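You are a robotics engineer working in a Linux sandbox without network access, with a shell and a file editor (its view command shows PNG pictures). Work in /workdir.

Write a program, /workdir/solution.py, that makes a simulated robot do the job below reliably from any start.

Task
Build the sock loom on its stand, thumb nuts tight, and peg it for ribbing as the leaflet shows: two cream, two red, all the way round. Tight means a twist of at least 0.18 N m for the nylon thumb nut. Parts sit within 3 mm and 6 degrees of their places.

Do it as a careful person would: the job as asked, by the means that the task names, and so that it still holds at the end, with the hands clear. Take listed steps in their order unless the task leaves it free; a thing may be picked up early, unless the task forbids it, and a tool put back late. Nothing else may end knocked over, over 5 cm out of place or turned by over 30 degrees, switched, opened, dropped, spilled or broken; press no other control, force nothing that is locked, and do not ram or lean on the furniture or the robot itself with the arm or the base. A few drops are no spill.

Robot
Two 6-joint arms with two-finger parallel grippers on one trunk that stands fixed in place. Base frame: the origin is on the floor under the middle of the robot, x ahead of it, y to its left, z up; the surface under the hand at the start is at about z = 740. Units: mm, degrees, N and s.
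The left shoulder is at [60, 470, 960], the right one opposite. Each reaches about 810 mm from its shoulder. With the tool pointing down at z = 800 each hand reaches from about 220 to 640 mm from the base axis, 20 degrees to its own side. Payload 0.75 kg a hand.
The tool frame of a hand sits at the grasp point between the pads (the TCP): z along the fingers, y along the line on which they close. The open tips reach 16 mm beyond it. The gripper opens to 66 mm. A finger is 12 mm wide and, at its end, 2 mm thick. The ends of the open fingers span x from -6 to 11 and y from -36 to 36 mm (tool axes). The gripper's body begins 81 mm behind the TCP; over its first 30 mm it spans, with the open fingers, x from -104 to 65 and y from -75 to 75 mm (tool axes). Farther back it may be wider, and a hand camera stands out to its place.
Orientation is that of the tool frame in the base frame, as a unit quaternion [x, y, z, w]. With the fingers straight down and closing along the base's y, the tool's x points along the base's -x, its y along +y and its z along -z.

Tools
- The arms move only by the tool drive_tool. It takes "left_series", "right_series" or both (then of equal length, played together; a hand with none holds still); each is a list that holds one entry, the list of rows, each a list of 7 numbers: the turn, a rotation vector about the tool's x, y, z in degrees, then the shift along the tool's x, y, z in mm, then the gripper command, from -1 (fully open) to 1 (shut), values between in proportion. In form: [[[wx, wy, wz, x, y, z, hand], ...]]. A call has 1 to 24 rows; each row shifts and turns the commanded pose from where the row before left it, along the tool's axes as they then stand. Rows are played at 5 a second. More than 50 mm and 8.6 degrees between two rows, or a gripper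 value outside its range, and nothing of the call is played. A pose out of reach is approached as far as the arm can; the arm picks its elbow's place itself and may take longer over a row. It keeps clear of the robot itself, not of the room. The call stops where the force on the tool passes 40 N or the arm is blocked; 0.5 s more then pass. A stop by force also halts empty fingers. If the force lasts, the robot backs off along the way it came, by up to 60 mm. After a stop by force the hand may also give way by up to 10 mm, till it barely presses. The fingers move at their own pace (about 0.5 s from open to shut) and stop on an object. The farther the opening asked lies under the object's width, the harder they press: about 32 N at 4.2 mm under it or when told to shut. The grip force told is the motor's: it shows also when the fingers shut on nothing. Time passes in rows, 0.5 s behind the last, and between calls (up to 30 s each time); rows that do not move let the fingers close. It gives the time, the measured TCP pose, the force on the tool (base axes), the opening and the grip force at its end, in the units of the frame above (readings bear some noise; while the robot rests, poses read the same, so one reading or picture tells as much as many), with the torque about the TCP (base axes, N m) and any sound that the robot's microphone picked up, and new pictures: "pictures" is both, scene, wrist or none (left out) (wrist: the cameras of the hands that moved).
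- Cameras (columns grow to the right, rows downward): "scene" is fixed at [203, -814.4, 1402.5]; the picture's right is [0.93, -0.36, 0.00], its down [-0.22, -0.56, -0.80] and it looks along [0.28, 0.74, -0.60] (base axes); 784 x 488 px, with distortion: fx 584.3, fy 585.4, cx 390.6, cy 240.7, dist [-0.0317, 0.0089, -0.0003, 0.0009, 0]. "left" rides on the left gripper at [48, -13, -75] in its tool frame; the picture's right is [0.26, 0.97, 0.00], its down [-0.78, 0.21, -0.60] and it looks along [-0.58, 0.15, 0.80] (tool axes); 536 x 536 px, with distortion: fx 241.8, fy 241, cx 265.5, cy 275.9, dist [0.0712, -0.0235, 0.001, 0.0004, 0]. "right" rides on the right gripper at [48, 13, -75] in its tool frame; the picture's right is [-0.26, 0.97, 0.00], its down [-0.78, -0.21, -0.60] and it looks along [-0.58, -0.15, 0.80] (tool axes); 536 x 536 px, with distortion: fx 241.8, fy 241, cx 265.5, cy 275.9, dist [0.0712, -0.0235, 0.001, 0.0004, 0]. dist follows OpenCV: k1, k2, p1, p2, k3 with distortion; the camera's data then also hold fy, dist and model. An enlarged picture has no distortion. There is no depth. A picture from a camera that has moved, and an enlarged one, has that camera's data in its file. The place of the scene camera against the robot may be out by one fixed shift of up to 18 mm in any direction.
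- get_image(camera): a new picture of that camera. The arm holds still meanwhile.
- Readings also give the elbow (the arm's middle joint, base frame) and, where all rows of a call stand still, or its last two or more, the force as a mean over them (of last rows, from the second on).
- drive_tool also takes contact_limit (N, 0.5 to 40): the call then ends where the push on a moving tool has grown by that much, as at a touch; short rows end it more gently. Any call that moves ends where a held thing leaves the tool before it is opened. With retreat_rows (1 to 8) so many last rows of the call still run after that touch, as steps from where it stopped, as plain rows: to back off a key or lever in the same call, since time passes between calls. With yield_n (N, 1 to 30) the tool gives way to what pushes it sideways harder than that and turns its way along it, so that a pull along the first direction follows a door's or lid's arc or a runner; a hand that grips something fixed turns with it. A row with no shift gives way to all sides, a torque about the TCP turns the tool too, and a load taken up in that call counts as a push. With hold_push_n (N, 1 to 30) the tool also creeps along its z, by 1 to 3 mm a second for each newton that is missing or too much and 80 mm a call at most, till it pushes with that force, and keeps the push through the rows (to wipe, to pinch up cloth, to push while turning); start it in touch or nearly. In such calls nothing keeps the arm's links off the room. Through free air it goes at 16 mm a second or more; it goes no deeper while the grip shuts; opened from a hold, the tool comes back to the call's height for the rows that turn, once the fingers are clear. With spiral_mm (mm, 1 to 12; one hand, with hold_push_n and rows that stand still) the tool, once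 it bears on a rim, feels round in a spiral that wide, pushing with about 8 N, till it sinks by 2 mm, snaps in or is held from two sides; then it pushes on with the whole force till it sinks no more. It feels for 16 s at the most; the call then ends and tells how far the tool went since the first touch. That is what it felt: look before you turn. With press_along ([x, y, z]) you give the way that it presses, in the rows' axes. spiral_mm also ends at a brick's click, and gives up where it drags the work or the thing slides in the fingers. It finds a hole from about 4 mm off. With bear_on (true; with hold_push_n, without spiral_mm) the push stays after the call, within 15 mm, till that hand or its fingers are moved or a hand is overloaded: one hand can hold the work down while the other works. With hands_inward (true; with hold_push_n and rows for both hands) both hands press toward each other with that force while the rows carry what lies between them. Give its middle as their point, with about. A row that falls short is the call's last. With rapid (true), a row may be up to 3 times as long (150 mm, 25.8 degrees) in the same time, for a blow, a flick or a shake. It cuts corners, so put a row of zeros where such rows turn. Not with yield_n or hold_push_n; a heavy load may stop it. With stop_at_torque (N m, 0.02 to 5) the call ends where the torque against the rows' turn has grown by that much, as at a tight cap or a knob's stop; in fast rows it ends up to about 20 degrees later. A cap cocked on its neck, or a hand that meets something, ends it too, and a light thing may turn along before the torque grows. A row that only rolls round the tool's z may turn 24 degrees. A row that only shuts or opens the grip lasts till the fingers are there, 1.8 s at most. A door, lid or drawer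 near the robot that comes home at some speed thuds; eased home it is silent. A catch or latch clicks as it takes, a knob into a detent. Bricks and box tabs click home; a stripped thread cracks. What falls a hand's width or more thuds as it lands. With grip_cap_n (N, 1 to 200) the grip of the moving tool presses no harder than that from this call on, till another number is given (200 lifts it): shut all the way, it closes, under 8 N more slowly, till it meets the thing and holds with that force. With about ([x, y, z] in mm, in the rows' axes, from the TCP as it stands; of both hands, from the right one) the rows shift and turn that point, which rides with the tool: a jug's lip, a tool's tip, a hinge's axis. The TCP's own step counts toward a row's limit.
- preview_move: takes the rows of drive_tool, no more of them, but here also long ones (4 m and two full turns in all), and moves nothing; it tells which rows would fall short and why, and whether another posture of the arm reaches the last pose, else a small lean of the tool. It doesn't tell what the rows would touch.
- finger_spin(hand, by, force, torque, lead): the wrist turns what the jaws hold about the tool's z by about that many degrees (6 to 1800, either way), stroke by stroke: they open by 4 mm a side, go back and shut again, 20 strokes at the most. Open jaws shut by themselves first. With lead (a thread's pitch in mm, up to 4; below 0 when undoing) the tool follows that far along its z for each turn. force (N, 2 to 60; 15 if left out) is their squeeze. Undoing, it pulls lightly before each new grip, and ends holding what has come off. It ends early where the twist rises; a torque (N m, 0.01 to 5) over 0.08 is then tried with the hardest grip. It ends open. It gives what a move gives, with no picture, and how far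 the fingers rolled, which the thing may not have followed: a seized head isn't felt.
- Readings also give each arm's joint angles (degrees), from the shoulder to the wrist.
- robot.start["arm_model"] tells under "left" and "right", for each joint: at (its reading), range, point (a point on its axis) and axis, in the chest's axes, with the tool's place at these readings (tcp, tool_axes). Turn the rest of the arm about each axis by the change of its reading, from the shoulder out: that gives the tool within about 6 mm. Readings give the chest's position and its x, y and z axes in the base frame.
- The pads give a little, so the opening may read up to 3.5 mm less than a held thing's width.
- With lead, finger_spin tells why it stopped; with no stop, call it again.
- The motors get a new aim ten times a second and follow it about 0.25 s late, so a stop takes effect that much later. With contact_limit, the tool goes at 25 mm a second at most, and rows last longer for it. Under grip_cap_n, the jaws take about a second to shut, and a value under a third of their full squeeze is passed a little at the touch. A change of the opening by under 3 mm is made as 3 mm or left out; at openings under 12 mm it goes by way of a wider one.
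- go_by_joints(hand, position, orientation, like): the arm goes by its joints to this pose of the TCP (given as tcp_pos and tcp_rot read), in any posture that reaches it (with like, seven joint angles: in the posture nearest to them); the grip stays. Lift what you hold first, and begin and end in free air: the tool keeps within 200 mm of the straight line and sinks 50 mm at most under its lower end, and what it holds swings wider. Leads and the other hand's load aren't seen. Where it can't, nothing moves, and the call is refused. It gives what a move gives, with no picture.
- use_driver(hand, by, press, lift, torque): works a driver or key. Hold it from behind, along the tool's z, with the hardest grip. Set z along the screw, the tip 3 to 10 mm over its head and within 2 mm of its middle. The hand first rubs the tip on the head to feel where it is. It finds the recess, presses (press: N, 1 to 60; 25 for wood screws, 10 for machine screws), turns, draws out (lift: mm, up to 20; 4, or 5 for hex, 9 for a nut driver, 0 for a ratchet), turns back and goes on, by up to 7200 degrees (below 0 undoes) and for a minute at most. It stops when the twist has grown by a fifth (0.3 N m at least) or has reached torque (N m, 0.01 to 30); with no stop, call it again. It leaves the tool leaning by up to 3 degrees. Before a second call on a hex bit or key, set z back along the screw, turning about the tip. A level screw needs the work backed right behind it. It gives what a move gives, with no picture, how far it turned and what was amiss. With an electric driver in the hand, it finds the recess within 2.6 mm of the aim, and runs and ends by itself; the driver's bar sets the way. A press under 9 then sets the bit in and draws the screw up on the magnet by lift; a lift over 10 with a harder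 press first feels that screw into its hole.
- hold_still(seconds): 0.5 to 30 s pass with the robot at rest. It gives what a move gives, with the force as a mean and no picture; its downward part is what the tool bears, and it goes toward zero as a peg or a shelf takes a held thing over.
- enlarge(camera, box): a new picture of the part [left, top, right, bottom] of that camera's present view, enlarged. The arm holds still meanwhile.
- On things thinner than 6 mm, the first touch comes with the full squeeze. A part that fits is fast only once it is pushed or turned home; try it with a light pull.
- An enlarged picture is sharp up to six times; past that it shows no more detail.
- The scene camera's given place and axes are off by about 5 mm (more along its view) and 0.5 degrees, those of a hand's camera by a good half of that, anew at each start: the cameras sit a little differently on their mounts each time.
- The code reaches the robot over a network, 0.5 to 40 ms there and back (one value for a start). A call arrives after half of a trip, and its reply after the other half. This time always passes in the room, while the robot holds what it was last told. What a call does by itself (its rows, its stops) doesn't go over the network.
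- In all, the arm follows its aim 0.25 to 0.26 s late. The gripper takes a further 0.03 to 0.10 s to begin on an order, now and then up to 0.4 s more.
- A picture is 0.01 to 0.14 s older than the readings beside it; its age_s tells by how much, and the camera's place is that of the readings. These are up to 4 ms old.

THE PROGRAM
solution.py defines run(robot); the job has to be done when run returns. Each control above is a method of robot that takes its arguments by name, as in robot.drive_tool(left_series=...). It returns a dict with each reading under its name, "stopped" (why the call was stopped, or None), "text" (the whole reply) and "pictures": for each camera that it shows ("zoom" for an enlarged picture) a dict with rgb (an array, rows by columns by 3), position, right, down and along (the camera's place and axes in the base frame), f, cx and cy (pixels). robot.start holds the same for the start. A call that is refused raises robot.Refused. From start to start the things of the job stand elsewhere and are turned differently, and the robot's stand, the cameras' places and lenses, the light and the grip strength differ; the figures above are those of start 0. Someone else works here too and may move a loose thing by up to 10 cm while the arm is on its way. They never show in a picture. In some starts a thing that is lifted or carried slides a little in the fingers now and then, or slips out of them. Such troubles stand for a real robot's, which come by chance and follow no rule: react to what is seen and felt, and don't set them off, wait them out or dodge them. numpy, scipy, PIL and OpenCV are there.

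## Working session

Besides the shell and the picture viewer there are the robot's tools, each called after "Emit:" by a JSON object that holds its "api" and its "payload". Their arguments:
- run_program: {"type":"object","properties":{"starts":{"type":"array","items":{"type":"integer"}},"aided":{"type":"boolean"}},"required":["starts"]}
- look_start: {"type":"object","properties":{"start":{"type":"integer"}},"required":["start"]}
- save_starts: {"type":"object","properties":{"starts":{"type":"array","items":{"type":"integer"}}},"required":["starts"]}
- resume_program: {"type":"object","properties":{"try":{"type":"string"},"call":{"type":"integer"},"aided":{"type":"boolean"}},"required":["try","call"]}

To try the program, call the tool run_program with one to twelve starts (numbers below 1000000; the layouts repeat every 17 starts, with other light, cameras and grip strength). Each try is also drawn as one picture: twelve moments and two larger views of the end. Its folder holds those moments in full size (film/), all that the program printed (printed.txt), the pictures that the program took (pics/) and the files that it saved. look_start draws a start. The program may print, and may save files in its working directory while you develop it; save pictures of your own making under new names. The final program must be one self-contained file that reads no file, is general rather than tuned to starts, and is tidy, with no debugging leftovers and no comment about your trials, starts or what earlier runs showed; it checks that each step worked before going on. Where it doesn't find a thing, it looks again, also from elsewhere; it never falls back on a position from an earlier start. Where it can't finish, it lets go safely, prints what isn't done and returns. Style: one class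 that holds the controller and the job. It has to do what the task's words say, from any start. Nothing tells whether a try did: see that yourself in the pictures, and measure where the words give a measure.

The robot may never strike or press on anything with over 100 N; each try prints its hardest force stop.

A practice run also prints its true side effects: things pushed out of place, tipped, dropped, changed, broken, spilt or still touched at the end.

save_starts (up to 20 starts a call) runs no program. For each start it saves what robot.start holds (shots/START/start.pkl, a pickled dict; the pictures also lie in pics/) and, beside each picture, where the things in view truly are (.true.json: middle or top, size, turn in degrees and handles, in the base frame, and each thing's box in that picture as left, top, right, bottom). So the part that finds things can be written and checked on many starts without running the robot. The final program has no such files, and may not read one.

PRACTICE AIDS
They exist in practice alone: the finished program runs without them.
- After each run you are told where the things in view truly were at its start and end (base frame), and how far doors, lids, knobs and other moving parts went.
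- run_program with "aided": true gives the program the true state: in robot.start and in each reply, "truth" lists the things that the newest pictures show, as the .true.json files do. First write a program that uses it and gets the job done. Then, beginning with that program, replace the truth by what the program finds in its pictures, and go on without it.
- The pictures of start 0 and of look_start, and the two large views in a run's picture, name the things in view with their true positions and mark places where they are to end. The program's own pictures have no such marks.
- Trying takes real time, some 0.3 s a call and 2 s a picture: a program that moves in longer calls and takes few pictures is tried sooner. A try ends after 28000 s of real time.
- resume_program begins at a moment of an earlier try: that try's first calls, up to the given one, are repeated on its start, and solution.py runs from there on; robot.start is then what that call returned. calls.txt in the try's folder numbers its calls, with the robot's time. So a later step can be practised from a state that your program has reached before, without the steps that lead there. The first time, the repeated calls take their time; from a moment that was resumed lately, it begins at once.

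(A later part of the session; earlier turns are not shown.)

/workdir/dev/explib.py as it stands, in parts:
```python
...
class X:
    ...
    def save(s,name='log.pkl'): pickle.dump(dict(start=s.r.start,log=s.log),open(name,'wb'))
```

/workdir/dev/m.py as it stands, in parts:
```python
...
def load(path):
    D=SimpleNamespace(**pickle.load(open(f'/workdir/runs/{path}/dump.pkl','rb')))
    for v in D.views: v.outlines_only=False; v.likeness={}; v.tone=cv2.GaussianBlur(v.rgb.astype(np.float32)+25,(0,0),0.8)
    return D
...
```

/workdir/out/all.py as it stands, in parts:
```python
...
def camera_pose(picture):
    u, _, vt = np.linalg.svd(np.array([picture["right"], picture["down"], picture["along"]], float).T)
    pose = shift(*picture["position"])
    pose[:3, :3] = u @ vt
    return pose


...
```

Emit:
{"api": "run_program", "payload": {"starts": [93,94,95,96,97,98,99,100,101,102,103,104]}}

```text
start 93: the program ran to its end; ended at 1920 s after 1419 calls; force stops 0; side effects: none; picture: runs/031_start93/film.png
truly, at the start (base frame, mm): loom cross bar middle [411.0, 287.0, 768.0], turned -96.0 degrees; loom cross bar middle [450.0, 395.0, 768.0], turned -90.0 degrees; loom rail middle [515.0, -155.0, 759.0], turned -90.0 degrees; loom rail middle [575.0, -155.0, 759.0], turned -90.0 degrees; knit peg middle [612.0, -205.0, 775.0], turned -91.0 degrees; knit peg middle [612.0, -146.0, 775.0], turned -27.0 degrees; purl peg middle [471.0, -120.0, 775.0], turned 106.0 degrees; purl peg middle [371.0, -166.0, 775.0], turned 91.0 degrees; knit peg middle [340.0, -213.0, 755.0], turned 83.0 degrees; knit peg middle [476.0, -213.0, 775.0], turned -25.0 degrees; purl peg middle [456.0, -321.0, 775.0], turned -172.0 degrees; purl peg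 middle [396.0, -137.0, 781.0], turned -178.0 degrees; knit peg middle [407.0, -27.0, 775.0], turned 101.0 degrees; knit peg middle [381.0, -356.0, 746.0], turned 168.0 degrees; purl peg middle [477.0, -283.0, 775.0], turned -46.0 degrees; purl peg middle [420.0, -286.0, 775.0], turned 157.0 degrees
truly, at the end (base frame, mm): loom cross bar middle [433.0, 51.0, 786.0], turned -91.0 degrees; loom cross bar middle [435.0, 190.0, 786.0], turned 89.0 degrees; loom rail middle [470.0, 120.0, 787.0], turned -91.0 degrees; loom rail middle [398.0, 122.0, 787.0], turned -91.0 degrees; knit peg middle [421.0, 63.0, 808.0], turned -102.0 degrees; knit peg middle [445.0, 63.0, 808.0], turned 2.0 degrees; purl peg middle [398.0, 86.0, 809.0], turned 91.0 degrees; knit peg middle [399.0, 157.0, 809.0], turned 70.0 degrees; knit peg middle [471.0, 131.0, 809.0], turned 121.0 degrees; knit peg middle [399.0, 134.0, 809.0], turned -19.0 degrees; purl peg middle [398.0, 110.0, 809.0], turned 15.0 degrees; purl peg middle [424.0, 178.0, 808.0], turned -104.0 degrees; nylon thumb nut middle [397.0, 45.0, 805.0], turned 8.0 degrees; nylon thumb nut middle [400.0, 197.0, 805.0], turned -30.0 degrees; nylon thumb nut middle [469.0, 44.0, 805.0], turned 68.0 degrees; peg holder middle [415.0, -154.0, 759.0], turned -90.0 degrees
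The loom is built and pegged.

start 94: the program ran to its end; ended at 1761 s after 1263 calls; force stops 0; side effects: none; picture: runs/031_start94/film.png
truly, at the start (base frame, mm): loom cross bar middle [542.0, 58.0, 768.0], turned 4.0 degrees; loom cross bar middle [359.0, 260.0, 768.0], turned 82.0 degrees; loom rail middle [457.0, -373.0, 759.0], turned -94.0 degrees; loom rail middle [525.0, -305.0, 759.0], turned -90.0 degrees; knit peg middle [491.0, -195.0, 775.0], turned -30.0 degrees; knit peg middle [316.0, -352.0, 775.0], turned 69.0 degrees; purl peg middle [492.0, -227.0, 775.0], turned -81.0 degrees; purl peg middle [384.0, -359.0, 781.0], turned -90.0 degrees; knit peg middle [407.0, -465.0, 775.0], turned 102.0 degrees; knit peg middle [383.0, -183.0, 775.0], turned -177.0 degrees; purl peg middle [452.0, -214.0, 775.0], turned -89.0 degrees; purl peg middle [323.0, -471.0, 775.0], turned 152.0 degrees; knit peg middle [356.0, -442.0, 775.0], turned 133.0 degrees; knit peg middle [574.0, -362.0, 775.0], turned -80.0 degrees; purl peg middle [416.0, -224.0, 775.0], turned -74.0 degrees; purl peg middle [364.0, -493.0, 766.0], turned -148.0 degrees
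truly, at the end (base frame, mm): loom cross bar middle [382.0, -103.0, 786.0], turned -90.0 degrees; loom cross bar middle [382.0, 37.0, 786.0], turned 90.0 degrees; loom rail middle [345.0, -33.0, 787.0], turned -90.0 degrees; loom rail middle [418.0, -33.0, 787.0], turned -90.0 degrees; knit peg middle [346.0, 3.0, 809.0], turned -9.0 degrees; knit peg middle [345.0, -21.0, 809.0], turned 99.0 degrees; purl peg middle [418.0, -44.0, 809.0], turned -30.0 degrees; purl peg middle [394.0, 25.0, 808.0], turned 0.0 degrees; knit peg middle [394.0, -91.0, 808.0], turned 152.0 degrees; knit peg middle [418.0, -21.0, 809.0], turned -167.0 degrees; purl peg middle [370.0, 26.0, 808.0], turned -99.0 degrees; purl peg middle [418.0, -68.0, 809.0], turned -140.0 degrees; knit peg middle [370.0, -91.0, 808.0], turned 124.0 degrees; knit peg middle [418.0, 4.0, 809.0], turned -10.0 degrees; purl peg middle [346.0, -69.0, 809.0], turned 177.0 degrees; purl peg middle [345.0, -45.0, 809.0], turned -68.0 degrees
The loom is built and pegged.

start 95: the program ran to its end; ended at 1729 s after 1250 calls; force stops 0; side effects: none; picture: runs/031_start95/film.png
truly, at the start (base frame, mm): loom cross bar middle [450.0, 210.0, 768.0], turned -90.0 degrees; loom cross bar middle [336.0, 290.0, 768.0], turned -97.0 degrees; loom rail middle [515.0, -255.0, 759.0], turned -90.0 degrees; loom rail middle [622.0, -317.0, 759.0], turned -120.0 degrees; knit peg middle [617.0, -127.0, 775.0], turned 92.0 degrees; knit peg middle [475.0, -423.0, 775.0], turned -16.0 degrees; purl peg middle [407.0, -386.0, 775.0], turned -161.0 degrees; purl peg middle [459.0, -149.0, 775.0], turned -81.0 degrees; knit peg middle [380.0, -441.0, 766.0], turned -17.0 degrees; knit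 peg middle [551.0, -187.0, 775.0], turned -58.0 degrees; purl peg middle [435.0, -201.0, 781.0], turned -179.0 degrees; purl peg middle [479.0, -185.0, 775.0], turned 96.0 degrees; knit peg middle [477.0, -353.0, 775.0], turned -64.0 degrees; knit peg middle [465.0, -241.0, 775.0], turned 167.0 degrees; purl peg middle [561.0, -149.0, 775.0], turned -135.0 degrees; purl peg middle [587.0, -183.0, 775.0], turned 53.0 degrees
truly, at the end (base frame, mm): loom cross bar middle [435.0, -49.0, 786.0], turned -90.0 degrees; loom cross bar middle [434.0, 91.0, 786.0], turned 90.0 degrees; loom rail middle [398.0, 21.0, 787.0], turned -90.0 degrees; loom rail middle [470.0, 22.0, 787.0], turned -89.0 degrees; knit peg middle [470.0, 58.0, 809.0], turned 142.0 degrees; knit peg middle [423.0, -37.0, 808.0], turned -27.0 degrees; purl peg middle [398.0, -15.0, 809.0], turned -71.0 degrees; purl peg middle [471.0, 11.0, 809.0], turned -51.0 degrees; knit peg middle [398.0, 57.0, 809.0], turned 73.0 degrees; knit peg middle [471.0, 35.0, 809.0], turned -38.0 degrees; purl peg middle [399.0, 9.0, 809.0], turned -149.0 degrees; purl peg middle [422.0, 79.0, 808.0], turned 96.0 degrees; knit peg middle [399.0, 33.0, 809.0], turned -25.0 degrees; knit peg middle [447.0, -37.0, 808.0], turned -173.0 degrees; purl peg middle [446.0, 79.0, 808.0], turned -115.0 degrees; purl peg middle [470.0, -14.0, 809.0], turned 93.0 degrees
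The loom is built and pegged.

start 96: the program ran to its end; ended at 1878 s after 1378 calls; force stops 0; side effects: none; picture: runs/031_start96/film.png
truly, at the start (base frame, mm): loom cross bar middle [566.0, 208.0, 768.0], turned -168.0 degrees; loom cross bar middle [430.0, 237.0, 768.0], turned -83.0 degrees; loom rail middle [515.0, -305.0, 759.0], turned -90.0 degrees; loom rail middle [586.0, -199.0, 759.0], turned -107.0 degrees; knit peg middle [343.0, -343.0, 755.0], turned -91.0 degrees; knit peg middle [368.0, -391.0, 775.0], turned 95.0 degrees; purl peg middle [371.0, -469.0, 775.0], turned 47.0 degrees; purl peg middle [342.0, -262.0, 755.0], turned 98.0 degrees; knit peg middle [365.0, -435.0, 775.0], turned -109.0 degrees; knit peg middle [476.0, -217.0, 775.0], turned -68.0 degrees; purl peg middle [593.0, -378.0, 775.0], turned -103.0 degrees; purl peg middle [601.0, -333.0, 775.0], turned 75.0 degrees; knit peg middle [462.0, -311.0, 775.0], turned -118.0 degrees; knit peg middle [438.0, -456.0, 775.0], turned 144.0 degrees; purl peg middle [402.0, -177.0, 775.0], turned -107.0 degrees; purl peg middle [472.0, -401.0, 775.0], turned -106.0 degrees
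truly, at the end (base frame, mm): loom cross bar middle [433.0, -97.0, 786.0], turned -90.0 degrees; loom cross bar middle [432.0, 43.0, 786.0], turned 90.0 degrees; loom rail middle [397.0, -28.0, 787.0], turned -90.0 degrees; loom rail middle [469.0, -26.0, 787.0], turned -89.0 degrees; knit peg middle [397.0, 8.0, 809.0], turned -31.0 degrees; knit peg middle [421.0, -85.0, 808.0], turned 95.0 degrees; purl peg middle [444.0, 31.0, 808.0], turned 97.0 degrees; purl peg middle [397.0, -63.0, 809.0], turned 129.0 degrees; knit peg middle [396.0, -16.0, 809.0], turned -108.0 degrees; knit peg middle [469.0, -14.0, 809.0], turned -47.0 degrees; purl peg middle [469.0, -38.0, 809.0], turned -43.0 degrees; purl peg middle [397.0, -39.0, 809.0], turned 156.0 degrees; knit peg middle [468.0, 10.0, 809.0], turned -58.0 degrees; knit peg middle [445.0, -85.0, 808.0], turned -165.0 degrees; purl peg middle [420.0, 31.0, 808.0], turned -127.0 degrees; purl peg middle [469.0, -63.0, 809.0], turned -46.0 degrees
The loom is built and pegged.

start 97: the program ran to its end; ended at 1832 s after 1365 calls; force stops 0; side effects: none; picture: runs/031_start97/film.png
truly, at the start (base frame, mm): loom cross bar middle [370.0, 208.0, 768.0], turned 58.0 degrees; loom cross bar middle [600.0, 251.0, 768.0], turned 85.0 degrees; loom rail middle [565.0, -305.0, 759.0], turned -90.0 degrees; loom rail middle [621.0, -211.0, 759.0], turned -84.0 degrees; knit peg middle [482.0, -177.0, 775.0], turned 64.0 degrees; knit peg middle [675.0, -336.0, 775.0], turned -170.0 degrees; purl peg middle [504.0, -445.0, 775.0], turned 70.0 degrees; purl peg middle [531.0, -413.0, 775.0], turned -10.0 degrees; knit peg middle [611.0, -376.0, 775.0], turned 3.0 degrees; knit peg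 middle [435.0, -488.0, 766.0], turned 116.0 degrees; purl peg middle [529.0, -294.0, 775.0], turned -39.0 degrees; purl peg middle [566.0, -442.0, 775.0], turned -8.0 degrees; knit peg middle [471.0, -437.0, 775.0], turned 144.0 degrees; knit peg middle [519.0, -237.0, 775.0], turned 163.0 degrees; purl peg middle [531.0, -200.0, 775.0], turned -160.0 degrees; purl peg middle [416.0, -232.0, 775.0], turned 178.0 degrees
truly, at the end (base frame, mm): loom cross bar middle [482.0, 39.0, 786.0], turned 89.0 degrees; loom cross bar middle [481.0, -100.0, 786.0], turned -91.0 degrees; loom rail middle [517.0, -32.0, 787.0], turned -91.0 degrees; loom rail middle [445.0, -30.0, 787.0], turned -91.0 degrees; knit peg middle [445.0, -17.0, 809.0], turned 83.0 degrees; knit peg middle [517.0, 4.0, 809.0], turned -91.0 degrees; purl peg middle [445.0, -41.0, 809.0], turned 137.0 degrees; purl peg middle [470.0, 27.0, 808.0], turned -2.0 degrees; knit peg middle [469.0, -88.0, 808.0], turned 116.0 degrees; purl peg middle [494.0, 27.0, 808.0], turned 11.0 degrees; knit peg middle [445.0, 7.0, 809.0], turned -127.0 degrees; knit peg middle [492.0, -88.0, 808.0], turned 173.0 degrees; purl peg middle [517.0, -68.0, 809.0], turned -120.0 degrees; purl peg middle [445.0, -65.0, 809.0], turned -113.0 degrees; nylon thumb nut middle [445.0, -106.0, 805.0], turned -169.0 degrees; nylon thumb nut middle [518.0, 45.0, 805.0], turned 151.0 degrees
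The loom is built and pegged.

start 98: the program ran to its end; ended at 1977 s after 1464 calls; force stops 0; side effects: none; picture: runs/031_start98/film.png
truly, at the start (base frame, mm): loom cross bar middle [514.0, 291.0, 768.0], turned 128.0 degrees; loom cross bar middle [334.0, 394.0, 768.0], turned -163.0 degrees; loom rail middle [565.0, -205.0, 759.0], turned -90.0 degrees; loom rail middle [625.0, -205.0, 759.0], turned -90.0 degrees; knit peg middle [667.0, -116.0, 775.0], turned -125.0 degrees; knit peg middle [437.0, -391.0, 766.0], turned 68.0 degrees; purl peg middle [530.0, -190.0, 775.0], turned -159.0 degrees; purl peg middle [520.0, -280.0, 775.0], turned 174.0 degrees; knit peg middle [564.0, -338.0, 775.0], turned 99.0 degrees; knit peg middle [523.0, -362.0, 775.0], turned -69.0 degrees; purl peg middle [417.0, -144.0, 775.0], turned -142.0 degrees; purl peg middle [483.0, -79.0, 775.0], turned 178.0 degrees; knit peg middle [484.0, -188.0, 781.0], turned -27.0 degrees; knit peg middle [526.0, -146.0, 775.0], turned 57.0 degrees; purl peg middle [484.0, -115.0, 781.0], turned -90.0 degrees; purl peg middle [512.0, -224.0, 775.0], turned -41.0 degrees
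truly, at the end (base frame, mm): loom cross bar middle [482.0, 134.0, 786.0], turned 86.0 degrees; loom cross bar middle [474.0, -6.0, 786.0], turned -93.0 degrees; loom rail middle [514.0, 61.0, 787.0], turned -93.0 degrees; loom rail middle [442.0, 66.0, 787.0], turned -93.0 degrees; knit peg middle [515.0, 73.0, 809.0], turned -102.0 degrees; knit peg middle [516.0, 96.0, 809.0], turned 33.0 degrees; purl peg middle [513.0, 25.0, 809.0], turned -123.0 degrees; purl peg middle [440.0, 30.0, 809.0], turned -150.0 degrees; knit peg middle [444.0, 102.0, 809.0], turned 155.0 degrees; knit peg middle [463.0, 7.0, 808.0], turned -62.0 degrees; purl peg middle [493.0, 121.0, 808.0], turned 156.0 degrees; purl peg middle [469.0, 123.0, 808.0], turned -105.0 degrees; knit peg middle [443.0, 79.0, 809.0], turned 0.0 degrees; knit peg middle [487.0, 6.0, 808.0], turned 74.0 degrees; purl peg middle [513.0, 49.0, 809.0], turned -74.0 degrees; purl peg middle [442.0, 55.0, 809.0], turned -6.0 degrees
Trouble: the rail is not where it was
The loom is built and pegged.

start 99: the program ran to its end; ended at 1847 s after 1366 calls; force stops 0; side effects: none; picture: runs/031_start99/film.png
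truly, at the start (base frame, mm): loom cross bar middle [397.0, 317.0, 768.0], turned -108.0 degrees; loom cross bar middle [590.0, 221.0, 768.0], turned -2.0 degrees; loom rail middle [515.0, -205.0, 759.0], turned -90.0 degrees; loom rail middle [562.0, -229.0, 759.0], turned 90.0 degrees; knit peg middle [428.0, -350.0, 775.0], turned -119.0 degrees; knit peg middle [422.0, -80.0, 775.0], turned 40.0 degrees; purl peg middle [376.0, -373.0, 775.0], turned -36.0 degrees; purl peg middle [510.0, -364.0, 775.0], turned 78.0 degrees; knit peg middle [457.0, -81.0, 775.0], turned -41.0 degrees; knit peg middle [476.0, -377.0, 775.0], turned 150.0 degrees; purl peg middle [618.0, -117.0, 775.0], turned -177.0 degrees; purl peg middle [479.0, -339.0, 775.0], turned -78.0 degrees; knit peg middle [483.0, -308.0, 775.0], turned -159.0 degrees; knit peg middle [365.0, -114.0, 775.0], turned 9.0 degrees; purl peg middle [468.0, -157.0, 775.0], turned -33.0 degrees; purl peg middle [624.0, -259.0, 775.0], turned -7.0 degrees
truly, at the end (base frame, mm): loom cross bar middle [433.0, 142.0, 786.0], turned 90.0 degrees; loom cross bar middle [433.0, 2.0, 786.0], turned -90.0 degrees; loom rail middle [469.0, 72.0, 787.0], turned -90.0 degrees; loom rail middle [397.0, 72.0, 787.0], turned 90.0 degrees; knit peg middle [445.0, 14.0, 808.0], turned -88.0 degrees; knit peg middle [469.0, 107.0, 809.0], turned 31.0 degrees; purl peg middle [421.0, 130.0, 808.0], turned 124.0 degrees; purl peg middle [397.0, 36.0, 809.0], turned 129.0 degrees; knit peg middle [397.0, 84.0, 809.0], turned -20.0 degrees; knit peg middle [421.0, 14.0, 808.0], turned 157.0 degrees; purl peg middle [470.0, 36.0, 809.0], turned -137.0 degrees; purl peg middle [445.0, 130.0, 808.0], turned -173.0 degrees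; knit peg middle [397.0, 107.0, 809.0], turned 52.0 degrees; knit peg middle [469.0, 83.0, 809.0], turned 30.0 degrees; purl peg middle [397.0, 60.0, 809.0], turned -3.0 degrees; purl peg middle [469.0, 59.0, 809.0], turned 44.0 degrees
The loom is built and pegged.

start 100: the program ran to its end; ended at 1741 s after 1270 calls; force stops 0; side effects: none; picture: runs/031_start100/film.png
truly, at the start (base frame, mm): loom cross bar middle [373.0, 246.0, 768.0], turned -80.0 degrees; loom cross bar middle [286.0, 18.0, 768.0], turned -6.0 degrees; loom rail middle [515.0, -305.0, 759.0], turned -90.0 degrees; loom rail middle [603.0, -372.0, 759.0], turned 86.0 degrees; knit peg middle [553.0, -224.0, 775.0], turned -177.0 degrees; knit peg middle [472.0, -434.0, 775.0], turned 64.0 degrees; purl peg middle [468.0, -300.0, 775.0], turned 25.0 degrees; purl peg middle [562.0, -422.0, 775.0], turned 21.0 degrees; knit peg middle [370.0, -439.0, 775.0], turned -87.0 degrees; knit peg middle [420.0, -432.0, 775.0], turned 127.0 degrees; purl peg middle [422.0, -176.0, 775.0], turned 114.0 degrees; purl peg middle [373.0, -187.0, 775.0], turned -164.0 degrees; knit peg middle [532.0, -445.0, 775.0], turned 173.0 degrees; knit peg middle [485.0, -466.0, 775.0], turned -12.0 degrees; purl peg middle [477.0, -255.0, 775.0], turned 127.0 degrees; purl peg middle [475.0, -346.0, 775.0], turned -140.0 degrees
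truly, at the end (base frame, mm): loom cross bar middle [431.0, -106.0, 786.0], turned -93.0 degrees; loom cross bar middle [437.0, 34.0, 786.0], turned 88.0 degrees; loom rail middle [398.0, -35.0, 787.0], turned 88.0 degrees; loom rail middle [470.0, -37.0, 787.0], turned 88.0 degrees; knit peg middle [471.0, -24.0, 809.0], turned -160.0 degrees; knit peg middle [400.0, 1.0, 809.0], turned 141.0 degrees; purl peg middle [398.0, -46.0, 809.0], turned 83.0 degrees; purl peg middle [449.0, 22.0, 808.0], turned 19.0 degrees; knit peg middle [420.0, -93.0, 808.0], turned -100.0 degrees; knit peg middle [444.0, -94.0, 808.0], turned 166.0 degrees; purl peg middle [470.0, -49.0, 809.0], turned 152.0 degrees; purl peg middle [469.0, -72.0, 809.0], turned -136.0 degrees; knit peg middle [472.0, 0.0, 809.0], turned -109.0 degrees; knit peg middle [398.0, -22.0, 809.0], turned 67.0 degrees; purl peg middle [425.0, 23.0, 808.0], turned 116.0 degrees; purl peg middle [397.0, -70.0, 809.0], turned 117.0 degrees
The loom is built and pegged.

start 101: the program ran to its end; ended at 1997 s after 1428 calls; force stops 0; side effects: none; picture: runs/031_start101/film.png
truly, at the start (base frame, mm): loom cross bar middle [463.0, 80.0, 768.0], turned 95.0 degrees; loom cross bar middle [340.0, 177.0, 768.0], turned 76.0 degrees; loom rail middle [465.0, -355.0, 759.0], turned -90.0 degrees; loom rail middle [522.0, -244.0, 759.0], turned 81.0 degrees; knit peg middle [555.0, -427.0, 775.0], turned 11.0 degrees; knit peg middle [320.0, -293.0, 775.0], turned 81.0 degrees; purl peg middle [428.0, -337.0, 775.0], turned -24.0 degrees; purl peg middle [331.0, -492.0, 775.0], turned 167.0 degrees; knit peg middle [414.0, -301.0, 775.0], turned 34.0 degrees; knit peg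 middle [363.0, -523.0, 775.0], turned 122.0 degrees; purl peg middle [435.0, -557.0, 746.0], turned 10.0 degrees; purl peg middle [419.0, -243.0, 775.0], turned 80.0 degrees; knit peg middle [428.0, -380.0, 775.0], turned 74.0 degrees; knit peg middle [378.0, -491.0, 775.0], turned -175.0 degrees; purl peg middle [445.0, -490.0, 775.0], turned -1.0 degrees; purl peg middle [420.0, -442.0, 775.0], turned -107.0 degrees
truly, at the end (base frame, mm): loom cross bar middle [377.0, -158.0, 786.0], turned -91.0 degrees; loom cross bar middle [379.0, -18.0, 786.0], turned 89.0 degrees; loom rail middle [342.0, -87.0, 787.0], turned -91.0 degrees; loom rail middle [414.0, -87.0, 787.0], turned 90.0 degrees; knit peg middle [366.0, -146.0, 808.0], turned 11.0 degrees; knit peg middle [414.0, -52.0, 809.0], turned 131.0 degrees; purl peg middle [414.0, -99.0, 809.0], turned 35.0 degrees; purl peg middle [391.0, -30.0, 808.0], turned -93.0 degrees; knit peg middle [390.0, -146.0, 808.0], turned 44.0 degrees; knit peg middle [342.0, -75.0, 809.0], turned -166.0 degrees; purl peg middle [341.0, -123.0, 809.0], turned -74.0 degrees; purl peg middle [414.0, -124.0, 809.0], turned 130.0 degrees; knit peg middle [414.0, -76.0, 809.0], turned 113.0 degrees; knit peg middle [343.0, -51.0, 809.0], turned -94.0 degrees; purl peg middle [342.0, -99.0, 809.0], turned 88.0 degrees; purl peg middle [366.0, -30.0, 808.0], turned -98.0 degrees
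Trouble: no peg is to be seen
Trouble: the peg is not where it was
The loom is built and pegged.

start 102: the program ran to its end; ended at 1903 s after 1419 calls; force stops 0; side effects: none; picture: runs/031_start102/film.png
truly, at the start (base frame, mm): loom cross bar middle [337.0, 250.0, 768.0], turned 179.0 degrees; loom cross bar middle [539.0, 195.0, 768.0], turned -26.0 degrees; loom rail middle [565.0, -305.0, 759.0], turned -90.0 degrees; loom rail middle [625.0, -305.0, 759.0], turned -90.0 degrees; knit peg middle [419.0, -282.0, 775.0], turned -128.0 degrees; knit peg middle [524.0, -344.0, 775.0], turned 154.0 degrees; purl peg middle [674.0, -375.0, 775.0], turned 180.0 degrees; purl peg middle [459.0, -442.0, 775.0], turned 81.0 degrees; knit peg middle [520.0, -191.0, 775.0], turned -63.0 degrees; knit peg middle [520.0, -452.0, 775.0], turned 54.0 degrees; purl peg middle [525.0, -397.0, 775.0], turned -129.0 degrees; purl peg middle [564.0, -448.0, 775.0], turned 131.0 degrees; knit peg middle [529.0, -268.0, 775.0], turned -111.0 degrees; knit peg middle [660.0, -176.0, 775.0], turned 178.0 degrees; purl peg middle [520.0, -305.0, 775.0], turned -61.0 degrees; purl peg middle [673.0, -211.0, 775.0], turned 171.0 degrees
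truly, at the end (base frame, mm): loom cross bar middle [480.0, 38.0, 786.0], turned 88.0 degrees; loom cross bar middle [475.0, -101.0, 786.0], turned -92.0 degrees; loom rail middle [442.0, -30.0, 787.0], turned 88.0 degrees; loom rail middle [513.0, -33.0, 787.0], turned -92.0 degrees; knit peg middle [488.0, -90.0, 808.0], turned -119.0 degrees; knit peg middle [442.0, -18.0, 809.0], turned -177.0 degrees; purl peg middle [491.0, 26.0, 808.0], turned -141.0 degrees; purl peg middle [441.0, -42.0, 809.0], turned 149.0 degrees; knit peg middle [514.0, -21.0, 809.0], turned -43.0 degrees; knit peg middle [464.0, -89.0, 808.0], turned 63.0 degrees; purl peg middle [512.0, -68.0, 809.0], turned -70.0 degrees; purl peg middle [467.0, 27.0, 808.0], turned 161.0 degrees; knit peg middle [443.0, 5.0, 809.0], turned -51.0 degrees; knit peg middle [515.0, 4.0, 809.0], turned -132.0 degrees; purl peg middle [513.0, -45.0, 809.0], turned -12.0 degrees; purl peg middle [441.0, -66.0, 809.0], turned -104.0 degrees
Trouble: the thumb nut is not where it was
The loom is built and pegged.

start 103: the program ran to its end; ended at 1842 s after 1350 calls; force stops 0; side effects: none; picture: runs/031_start103/film.png
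truly, at the start (base frame, mm): loom cross bar middle [450.0, 260.0, 768.0], turned -90.0 degrees; loom cross bar middle [367.0, 360.0, 768.0], turned 90.0 degrees; loom rail middle [515.0, -205.0, 759.0], turned -90.0 degrees; loom rail middle [575.0, -205.0, 759.0], turned -90.0 degrees; knit peg middle [396.0, -115.0, 781.0], turned -90.0 degrees; knit peg middle [366.0, -294.0, 775.0], turned 161.0 degrees; purl peg middle [610.0, -251.0, 775.0], turned 56.0 degrees; purl peg middle [442.0, -349.0, 775.0], turned -35.0 degrees; knit peg middle [386.0, -390.0, 766.0], turned 79.0 degrees; knit peg middle [619.0, -292.0, 775.0], turned -121.0 degrees; purl peg middle [510.0, -349.0, 775.0], turned -57.0 degrees; purl peg middle [382.0, -338.0, 775.0], turned -123.0 degrees; knit peg middle [465.0, -181.0, 775.0], turned 76.0 degrees; knit peg middle [463.0, -231.0, 775.0], turned -19.0 degrees; purl peg middle [467.0, -136.0, 775.0], turned 148.0 degrees; purl peg middle [367.0, -252.0, 775.0], turned -90.0 degrees
truly, at the end (base frame, mm): loom cross bar middle [433.0, -1.0, 786.0], turned -91.0 degrees; loom cross bar middle [435.0, 139.0, 786.0], turned 89.0 degrees; loom rail middle [471.0, 68.0, 787.0], turned -91.0 degrees; loom rail middle [398.0, 69.0, 787.0], turned -91.0 degrees; knit peg middle [471.0, 80.0, 809.0], turned -71.0 degrees; knit peg middle [472.0, 104.0, 809.0], turned 170.0 degrees; purl peg middle [469.0, 32.0, 809.0], turned 105.0 degrees; purl peg middle [447.0, 127.0, 808.0], turned 145.0 degrees; knit peg middle [399.0, 105.0, 809.0], turned -71.0 degrees; knit peg middle [421.0, 11.0, 808.0], turned -122.0 degrees; purl peg middle [397.0, 34.0, 809.0], turned -18.0 degrees; purl peg middle [398.0, 58.0, 809.0], turned -74.0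 degrees; knit peg middle [398.0, 81.0, 809.0], turned 97.0 degrees; knit peg middle [445.0, 11.0, 808.0], turned 0.0 degrees; purl peg middle [470.0, 56.0, 809.0], turned 177.0 degrees; purl peg middle [423.0, 127.0, 808.0], turned 59.0 degrees
Trouble: the fingers missed the thumb nut
The loom is built and pegged.

start 104: the program ran to its end; ended at 1981 s after 1454 calls; force stops 0; side effects: none; picture: runs/031_start104/film.png
truly, at the start (base frame, mm): loom cross bar middle [427.0, 216.0, 768.0], turned -83.0 degrees; loom cross bar middle [500.0, 295.0, 768.0], turned -90.0 degrees; loom rail middle [565.0, -255.0, 759.0], turned -90.0 degrees; loom rail middle [542.0, -425.0, 759.0], turned -5.0 degrees; knit peg middle [610.0, -162.0, 775.0], turned 84.0 degrees; knit peg middle [616.0, -267.0, 775.0], turned 67.0 degrees; purl peg middle [519.0, -161.0, 775.0], turned -171.0 degrees; purl peg middle [516.0, -201.0, 775.0], turned 65.0 degrees; knit peg middle [645.0, -297.0, 775.0], turned -15.0 degrees; knit peg middle [685.0, -252.0, 766.0], turned 35.0 degrees; purl peg middle [492.0, -134.0, 775.0], turned -87.0 degrees; purl peg middle [526.0, -238.0, 775.0], turned -159.0 degrees; knit peg middle [622.0, -345.0, 775.0], turned 18.0 degrees; knit peg middle [636.0, -208.0, 775.0], turned -113.0 degrees; purl peg middle [641.0, -152.0, 775.0], turned -36.0 degrees; purl peg middle [447.0, -135.0, 775.0], turned -151.0 degrees
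truly, at the end (base frame, mm): loom cross bar middle [479.0, -56.0, 786.0], turned -92.0 degrees; loom cross bar middle [483.0, 84.0, 786.0], turned 89.0 degrees; loom rail middle [445.0, 15.0, 787.0], turned -92.0 degrees; loom rail middle [517.0, 14.0, 787.0], turned 89.0 degrees; knit peg middle [446.0, 28.0, 809.0], turned 102.0 degrees; knit peg middle [518.0, 26.0, 809.0], turned 94.0 degrees; purl peg middle [445.0, 3.0, 809.0], turned -133.0 degrees; purl peg middle [517.0, 1.0, 809.0], turned 103.0 degrees; knit peg middle [468.0, -43.0, 808.0], turned -16.0 degrees; knit peg middle [518.0, 49.0, 809.0], turned -52.0 degrees; purl peg middle [470.0, 72.0, 808.0], turned -88.0 degrees; purl peg middle [444.0, -20.0, 809.0], turned -80.0 degrees; knit peg middle [492.0, -44.0, 808.0], turned 57.0 degrees; knit peg middle [446.0, 51.0, 809.0], turned -43.0 degrees; purl peg middle [494.0, 72.0, 808.0], turned -26.0 degrees; purl peg middle [516.0, -22.0, 809.0], turned -123.0 degrees
The loom is built and pegged.
```

```bash
cd /workdir; ls runs/031_start93 runs/031_start93/film; ls runs/031_start93/pics | wc -l; ls runs/031_start93/pics | tail -4; cmp solution.py runs/031_start104/solution.py && echo same; grep -il "thud\|crack" runs/031_*/calls.txt runs/031_*/printed.txt; grep -h "LAST" runs/030_*/log.txt | awk '{print $NF}' | sort -n | awk '{a[NR]=$1} END{print NR, a[1], a[int(NR/2)], a[NR]}'; grep -c SOUND runs/030_*/log.txt
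python3 - <<'E'
import cv2,glob,numpy as np
ims=[]
for s in range(93,105):
    f=cv2.imread(f'/workdir/runs/031_start{s}/film.png'); im=cv2.imread(sorted(glob.glob(f'/workdir/runs/031_start{s}/film/*.png'))[-1])
    print(s,im.shape)
    cv2.putText(im,str(s),(8,60),0,1.2,(0,255,255),3); ims.append(im)
cv2.imwrite('/workdir/out/final_ends.png',np.vstack([np.hstack(ims[i:i+3]) for i in range(0,12,3)]))
E
```

```text
runs/031_start93:
calls.txt
film
film.png
pics
printed.txt
solution.py

runs/031_start93/film:
00_0s.png
01_57s.png
02_99s.png
03_203s.png
04_317s.png
05_448s.png
06_685s.png
07_894s.png
08_1102s.png
09_1361s.png
10_1588s.png
11_1920s.png
462
973_zoom.json
973_zoom.png
992_zoom.json
992_zoom.png
same
40 40 46 64
runs/030_start81/log.txt:0
runs/030_start82/log.txt:0
runs/030_start83/log.txt:0
runs/030_start84/log.txt:0
runs/030_start85/log.txt:0
runs/030_start86/log.txt:0
runs/030_start87/log.txt:0
runs/030_start88/log.txt:0
runs/030_start89/log.txt:0
runs/030_start90/log.txt:0
runs/030_start91/log.txt:0
runs/030_start92/log.txt:0
93 (400, 640, 3)
94 (400, 640, 3)
95 (400, 640, 3)
96 (400, 640, 3)
97 (400, 640, 3)
98 (400, 640, 3)
99 (400, 640, 3)
100 (400, 640, 3)
101 (400, 640, 3)
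102 (400, 640, 3)
103 (400, 640, 3)
104 (400, 640, 3)
```

```bash
cd /workdir; python3 - <<'E'
import cv2,glob,json,os,numpy as np
C={93:(434,121),94:(382,-33),95:(434,21),96:(433,-27),97:(481,-31),98:(478,64),99:(433,72),100:(434,-36),101:(378,-88),102:(477,-31),103:(434,69),104:(481,14)}
ims=[]
for s,c in C.items():
    fs=sorted(glob.glob(f'/workdir/runs/031_start{s}/pics/*_zoom.json'),key=lambda f:int(os.path.basename(f).split('_')[0]))[-32:]
    best=None
    for f in fs:
        j=json.load(open(f)); R=np.array([j['right'],j['down'],j['along']]); im=cv2.imread(f[:-4]+'png')
        P=np.array([[c[0]+a,c[1]+b,z] for a in(-60,60) for b in(-100,100) for z in(790,835)])
        q=(P-j['position'])@R.T; px=q[:,:2]/q[:,2:]*j.get('f',j.get('fx'))+[j['cx'],j['cy']]
        m=min(px.min(),(im.shape[0]-px).min())-0.2*max(0,px[:,1].max()-0.75*im.shape[0])
        if best is None or m>best[0]: best=(m,im,px)
    m,im,px=best; mid=px.mean(0); r=np.ptp(px,axis=0).max()*0.6
    out=cv2.warpAffine(im,np.array([[200/r,0,200-mid[0]*200/r],[0,200/r,150-mid[1]*200/r]]),(400,300),flags=cv2.INTER_AREA)
    cv2.putText(out,str(s),(6,26),0,.9,(0,255,255),2); ims.append(out)
cv2.imwrite('/workdir/out/final_looms.png',np.vstack([np.hstack(ims[i:i+4]) for i in range(0,12,4)]))
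E
```

```text
(no output)
```

View /workdir/out/final_ends.png

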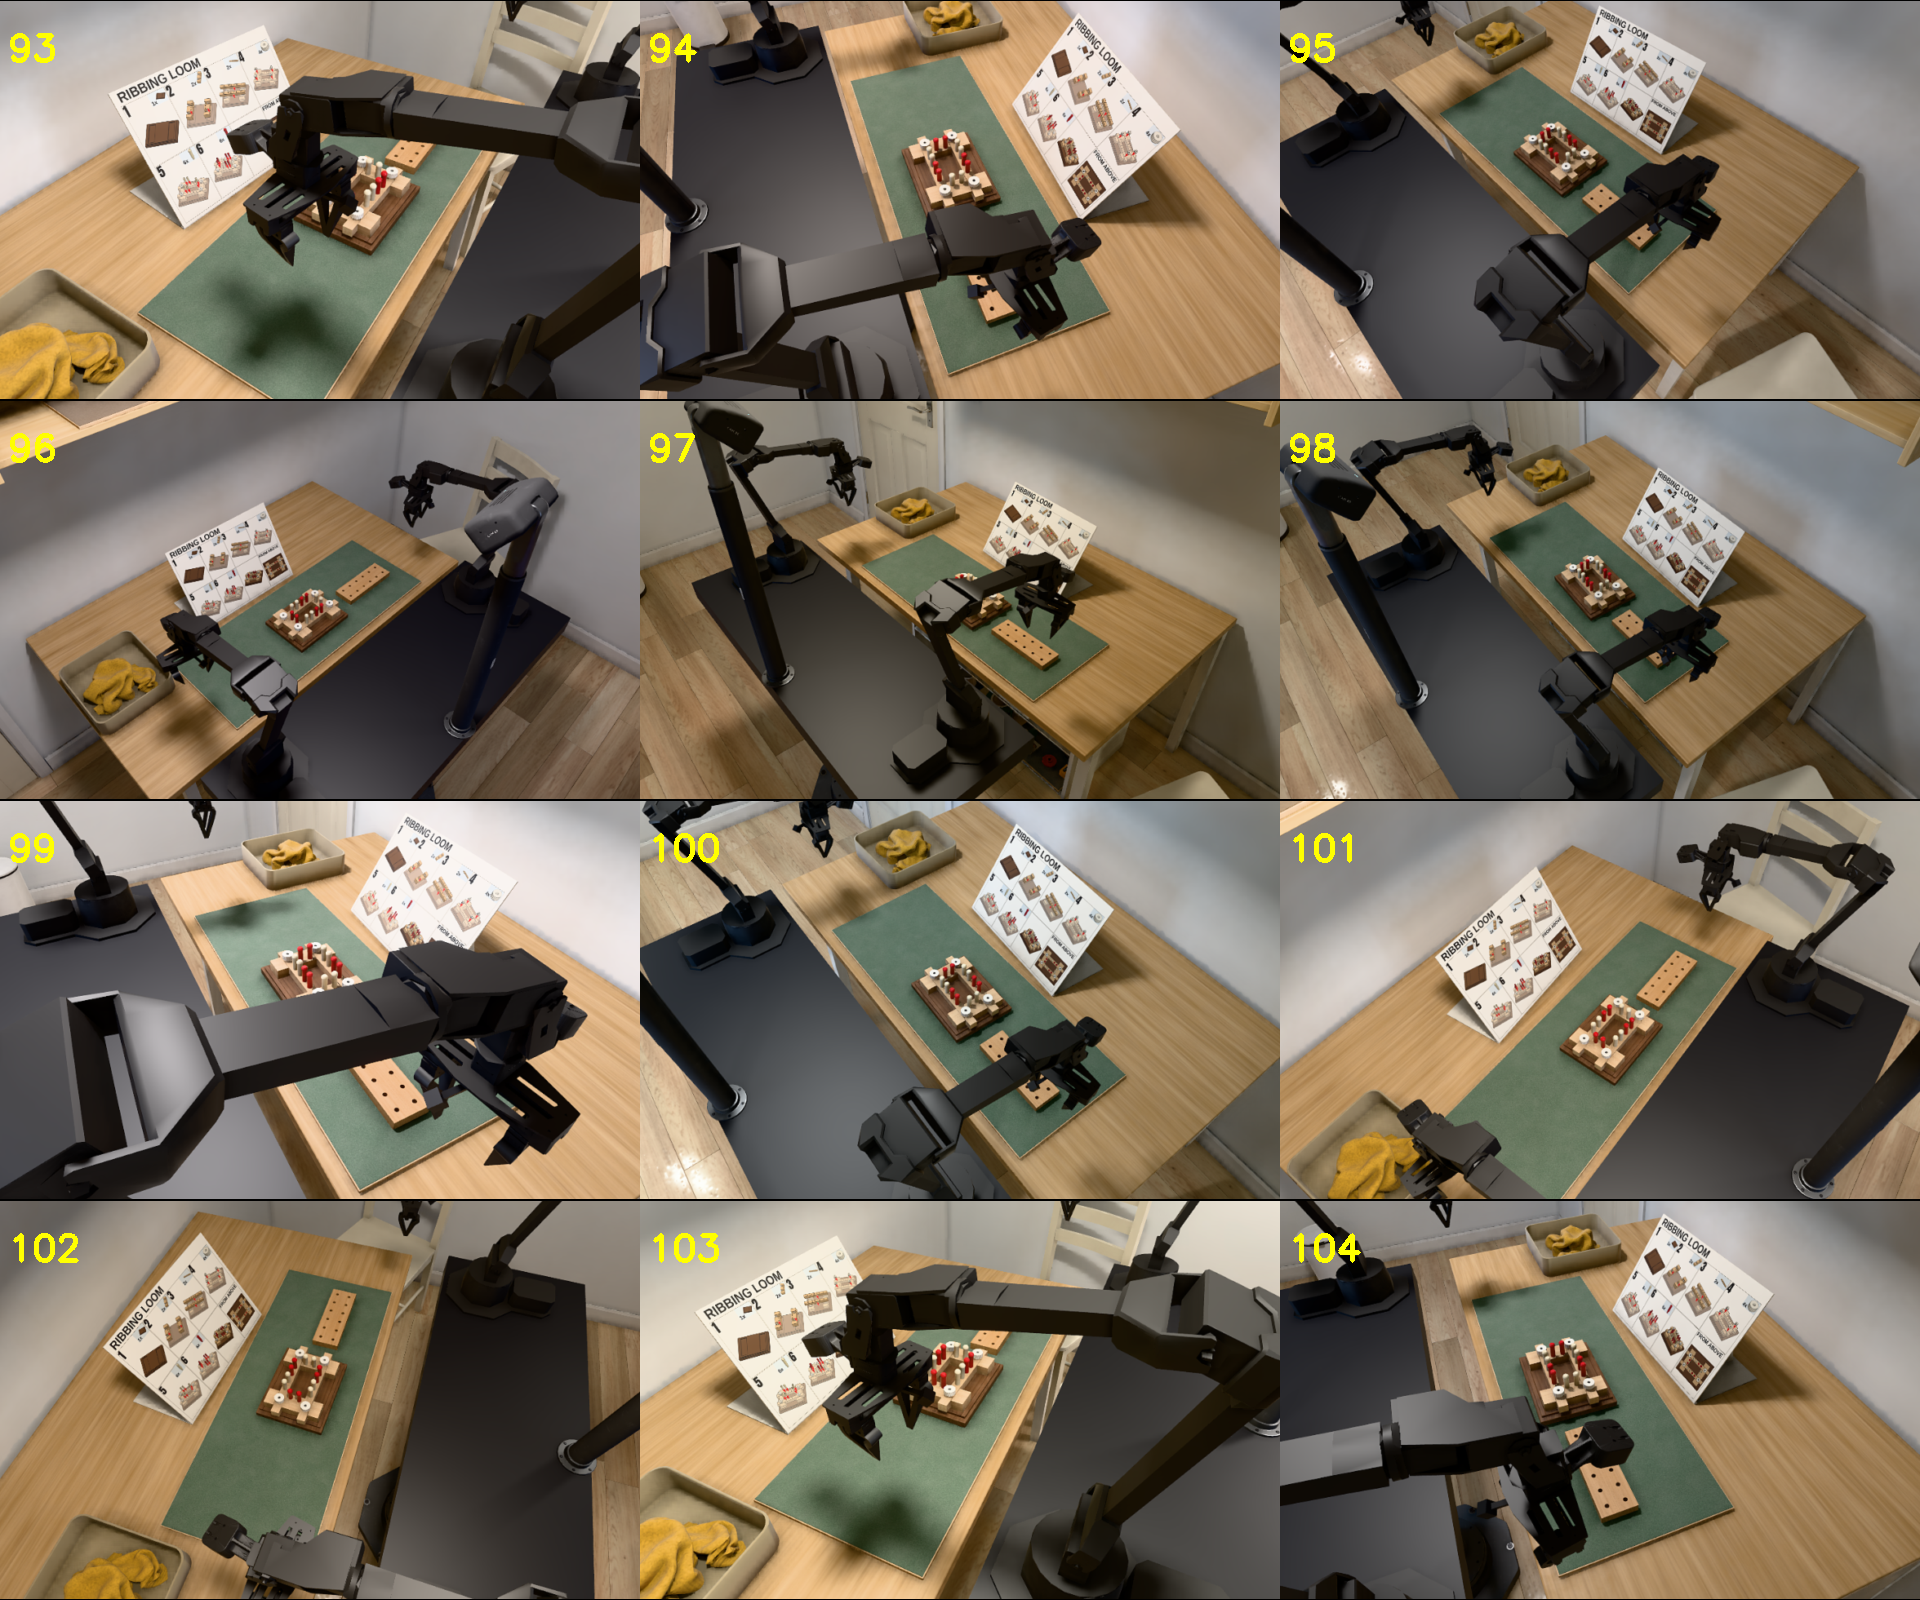

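View /workdir/out/final_looms.png

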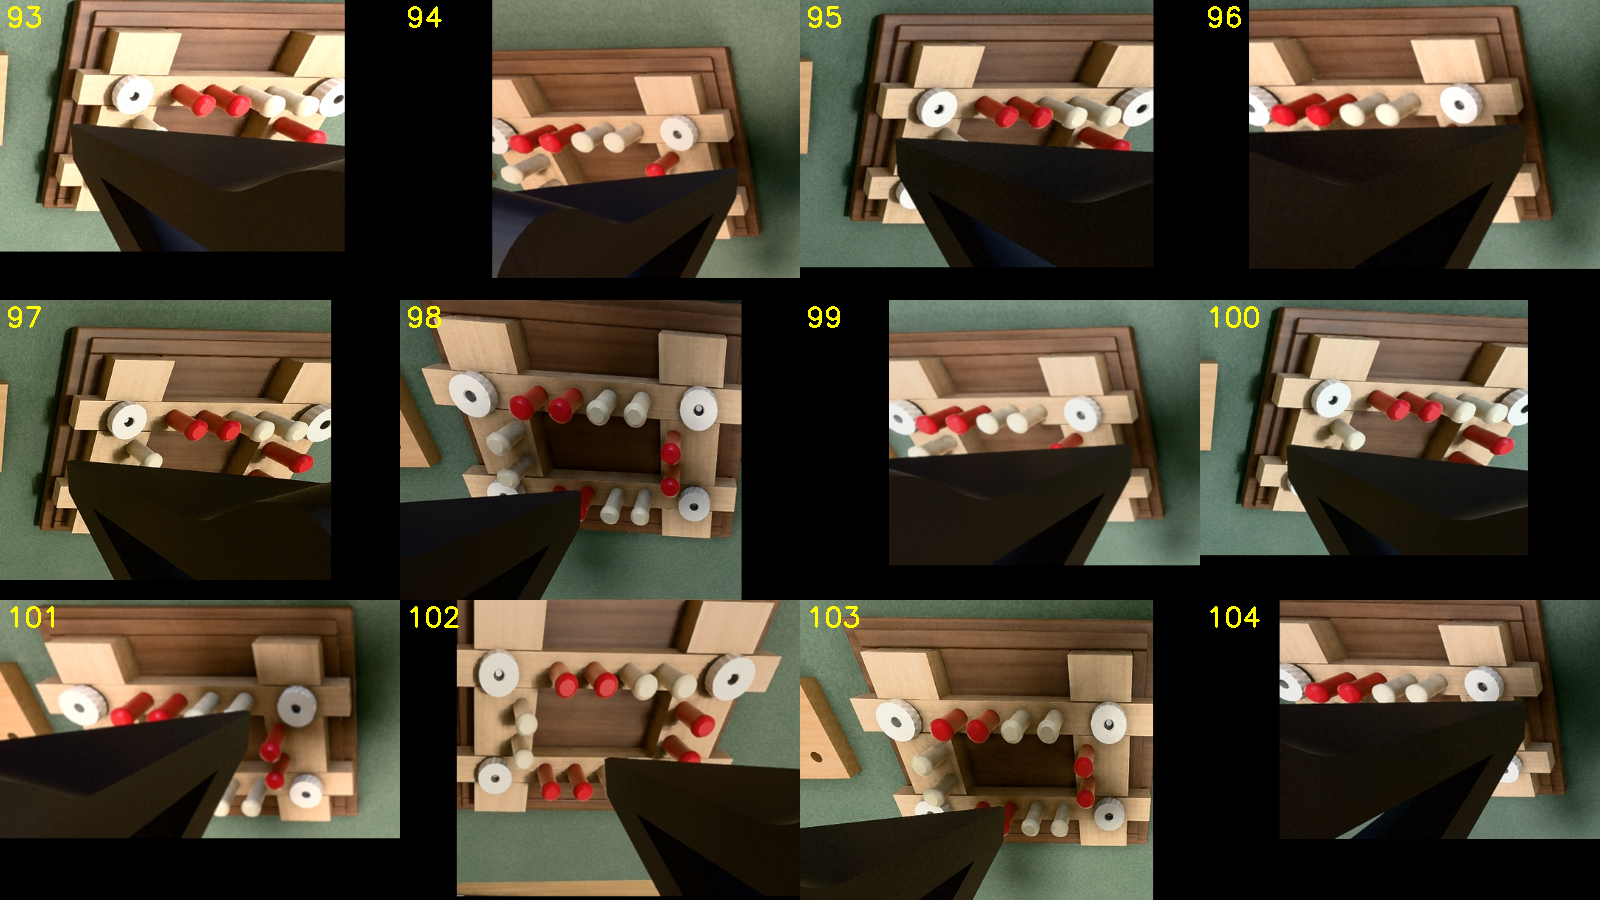

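```bash
cd /workdir; cmp solution.py out/solution_031.py && echo same; python -m py_compile solution.py && echo ok; ls runs | tail -14; ls runs/031_start93/pics | tail -30; ls runs/031_start97/pics | tail -30
```

```text
same
ok
030_start91
030_start92
031_start100
031_start101
031_start102
031_start103
031_start104
031_start93
031_start94
031_start95
031_start96
031_start97
031_start98
031_start99
808_zoom.json
808_zoom.png
829_zoom.json
829_zoom.png
846_zoom.json
846_zoom.png
849_zoom.json
849_zoom.png
857_zoom.json
857_zoom.png
859_zoom.json
859_zoom.png
865_zoom.json
865_zoom.png
870_zoom.json
870_zoom.png
875_zoom.json
875_zoom.png
894_zoom.json
894_zoom.png
914_zoom.json
914_zoom.png
933_zoom.json
933_zoom.png
953_zoom.json
953_zoom.png
973_zoom.json
973_zoom.png
992_zoom.json
992_zoom.png
793_zoom.json
793_zoom.png
814_zoom.json
814_zoom.png
835_zoom.json
835_zoom.png
854_zoom.json
854_zoom.png
875_zoom.json
875_zoom.png
894_zoom.json
894_zoom.png
910_zoom.json
910_zoom.png
915_zoom.json
915_zoom.png
924_zoom.json
924_zoom.png
926_zoom.json
926_zoom.png
932_zoom.json
932_zoom.png
937_zoom.json
937_zoom.png
943_zoom.json
943_zoom.png
963_zoom.json
963_zoom.png
984_zoom.json
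984_zoom.png
```

```bash
cd /workdir; cat > out/mont_last.py <<'E'
import glob,sys,os
from PIL import Image, ImageDraw
for s in (93,97):
    fs=sorted(glob.glob(f'runs/031_start{s}/pics/*_zoom.png'), key=lambda f:int(os.path.basename(f).split('_')[0]))[-12:]
    W=400
    im=Image.new('RGB',(W*4,W*3))
    for i,f in enumerate(fs):
        a=Image.open(f).convert('RGB'); a.thumbnail((W,W))
        ImageDraw.Draw(a).text((4,4),os.path.basename(f),fill=(255,255,0))
        im.paste(a,((i%4)*W,(i//4)*W))
    im.save(f'out/last_{s}.png')
E
python out/mont_last.py; ls runs/031_start93 runs/031_start93/film
```

```text
runs/031_start93:
calls.txt
film
film.png
pics
printed.txt
solution.py

runs/031_start93/film:
00_0s.png
01_57s.png
02_99s.png
03_203s.png
04_317s.png
05_448s.png
06_685s.png
07_894s.png
08_1102s.png
09_1361s.png
10_1588s.png
11_1920s.png
```

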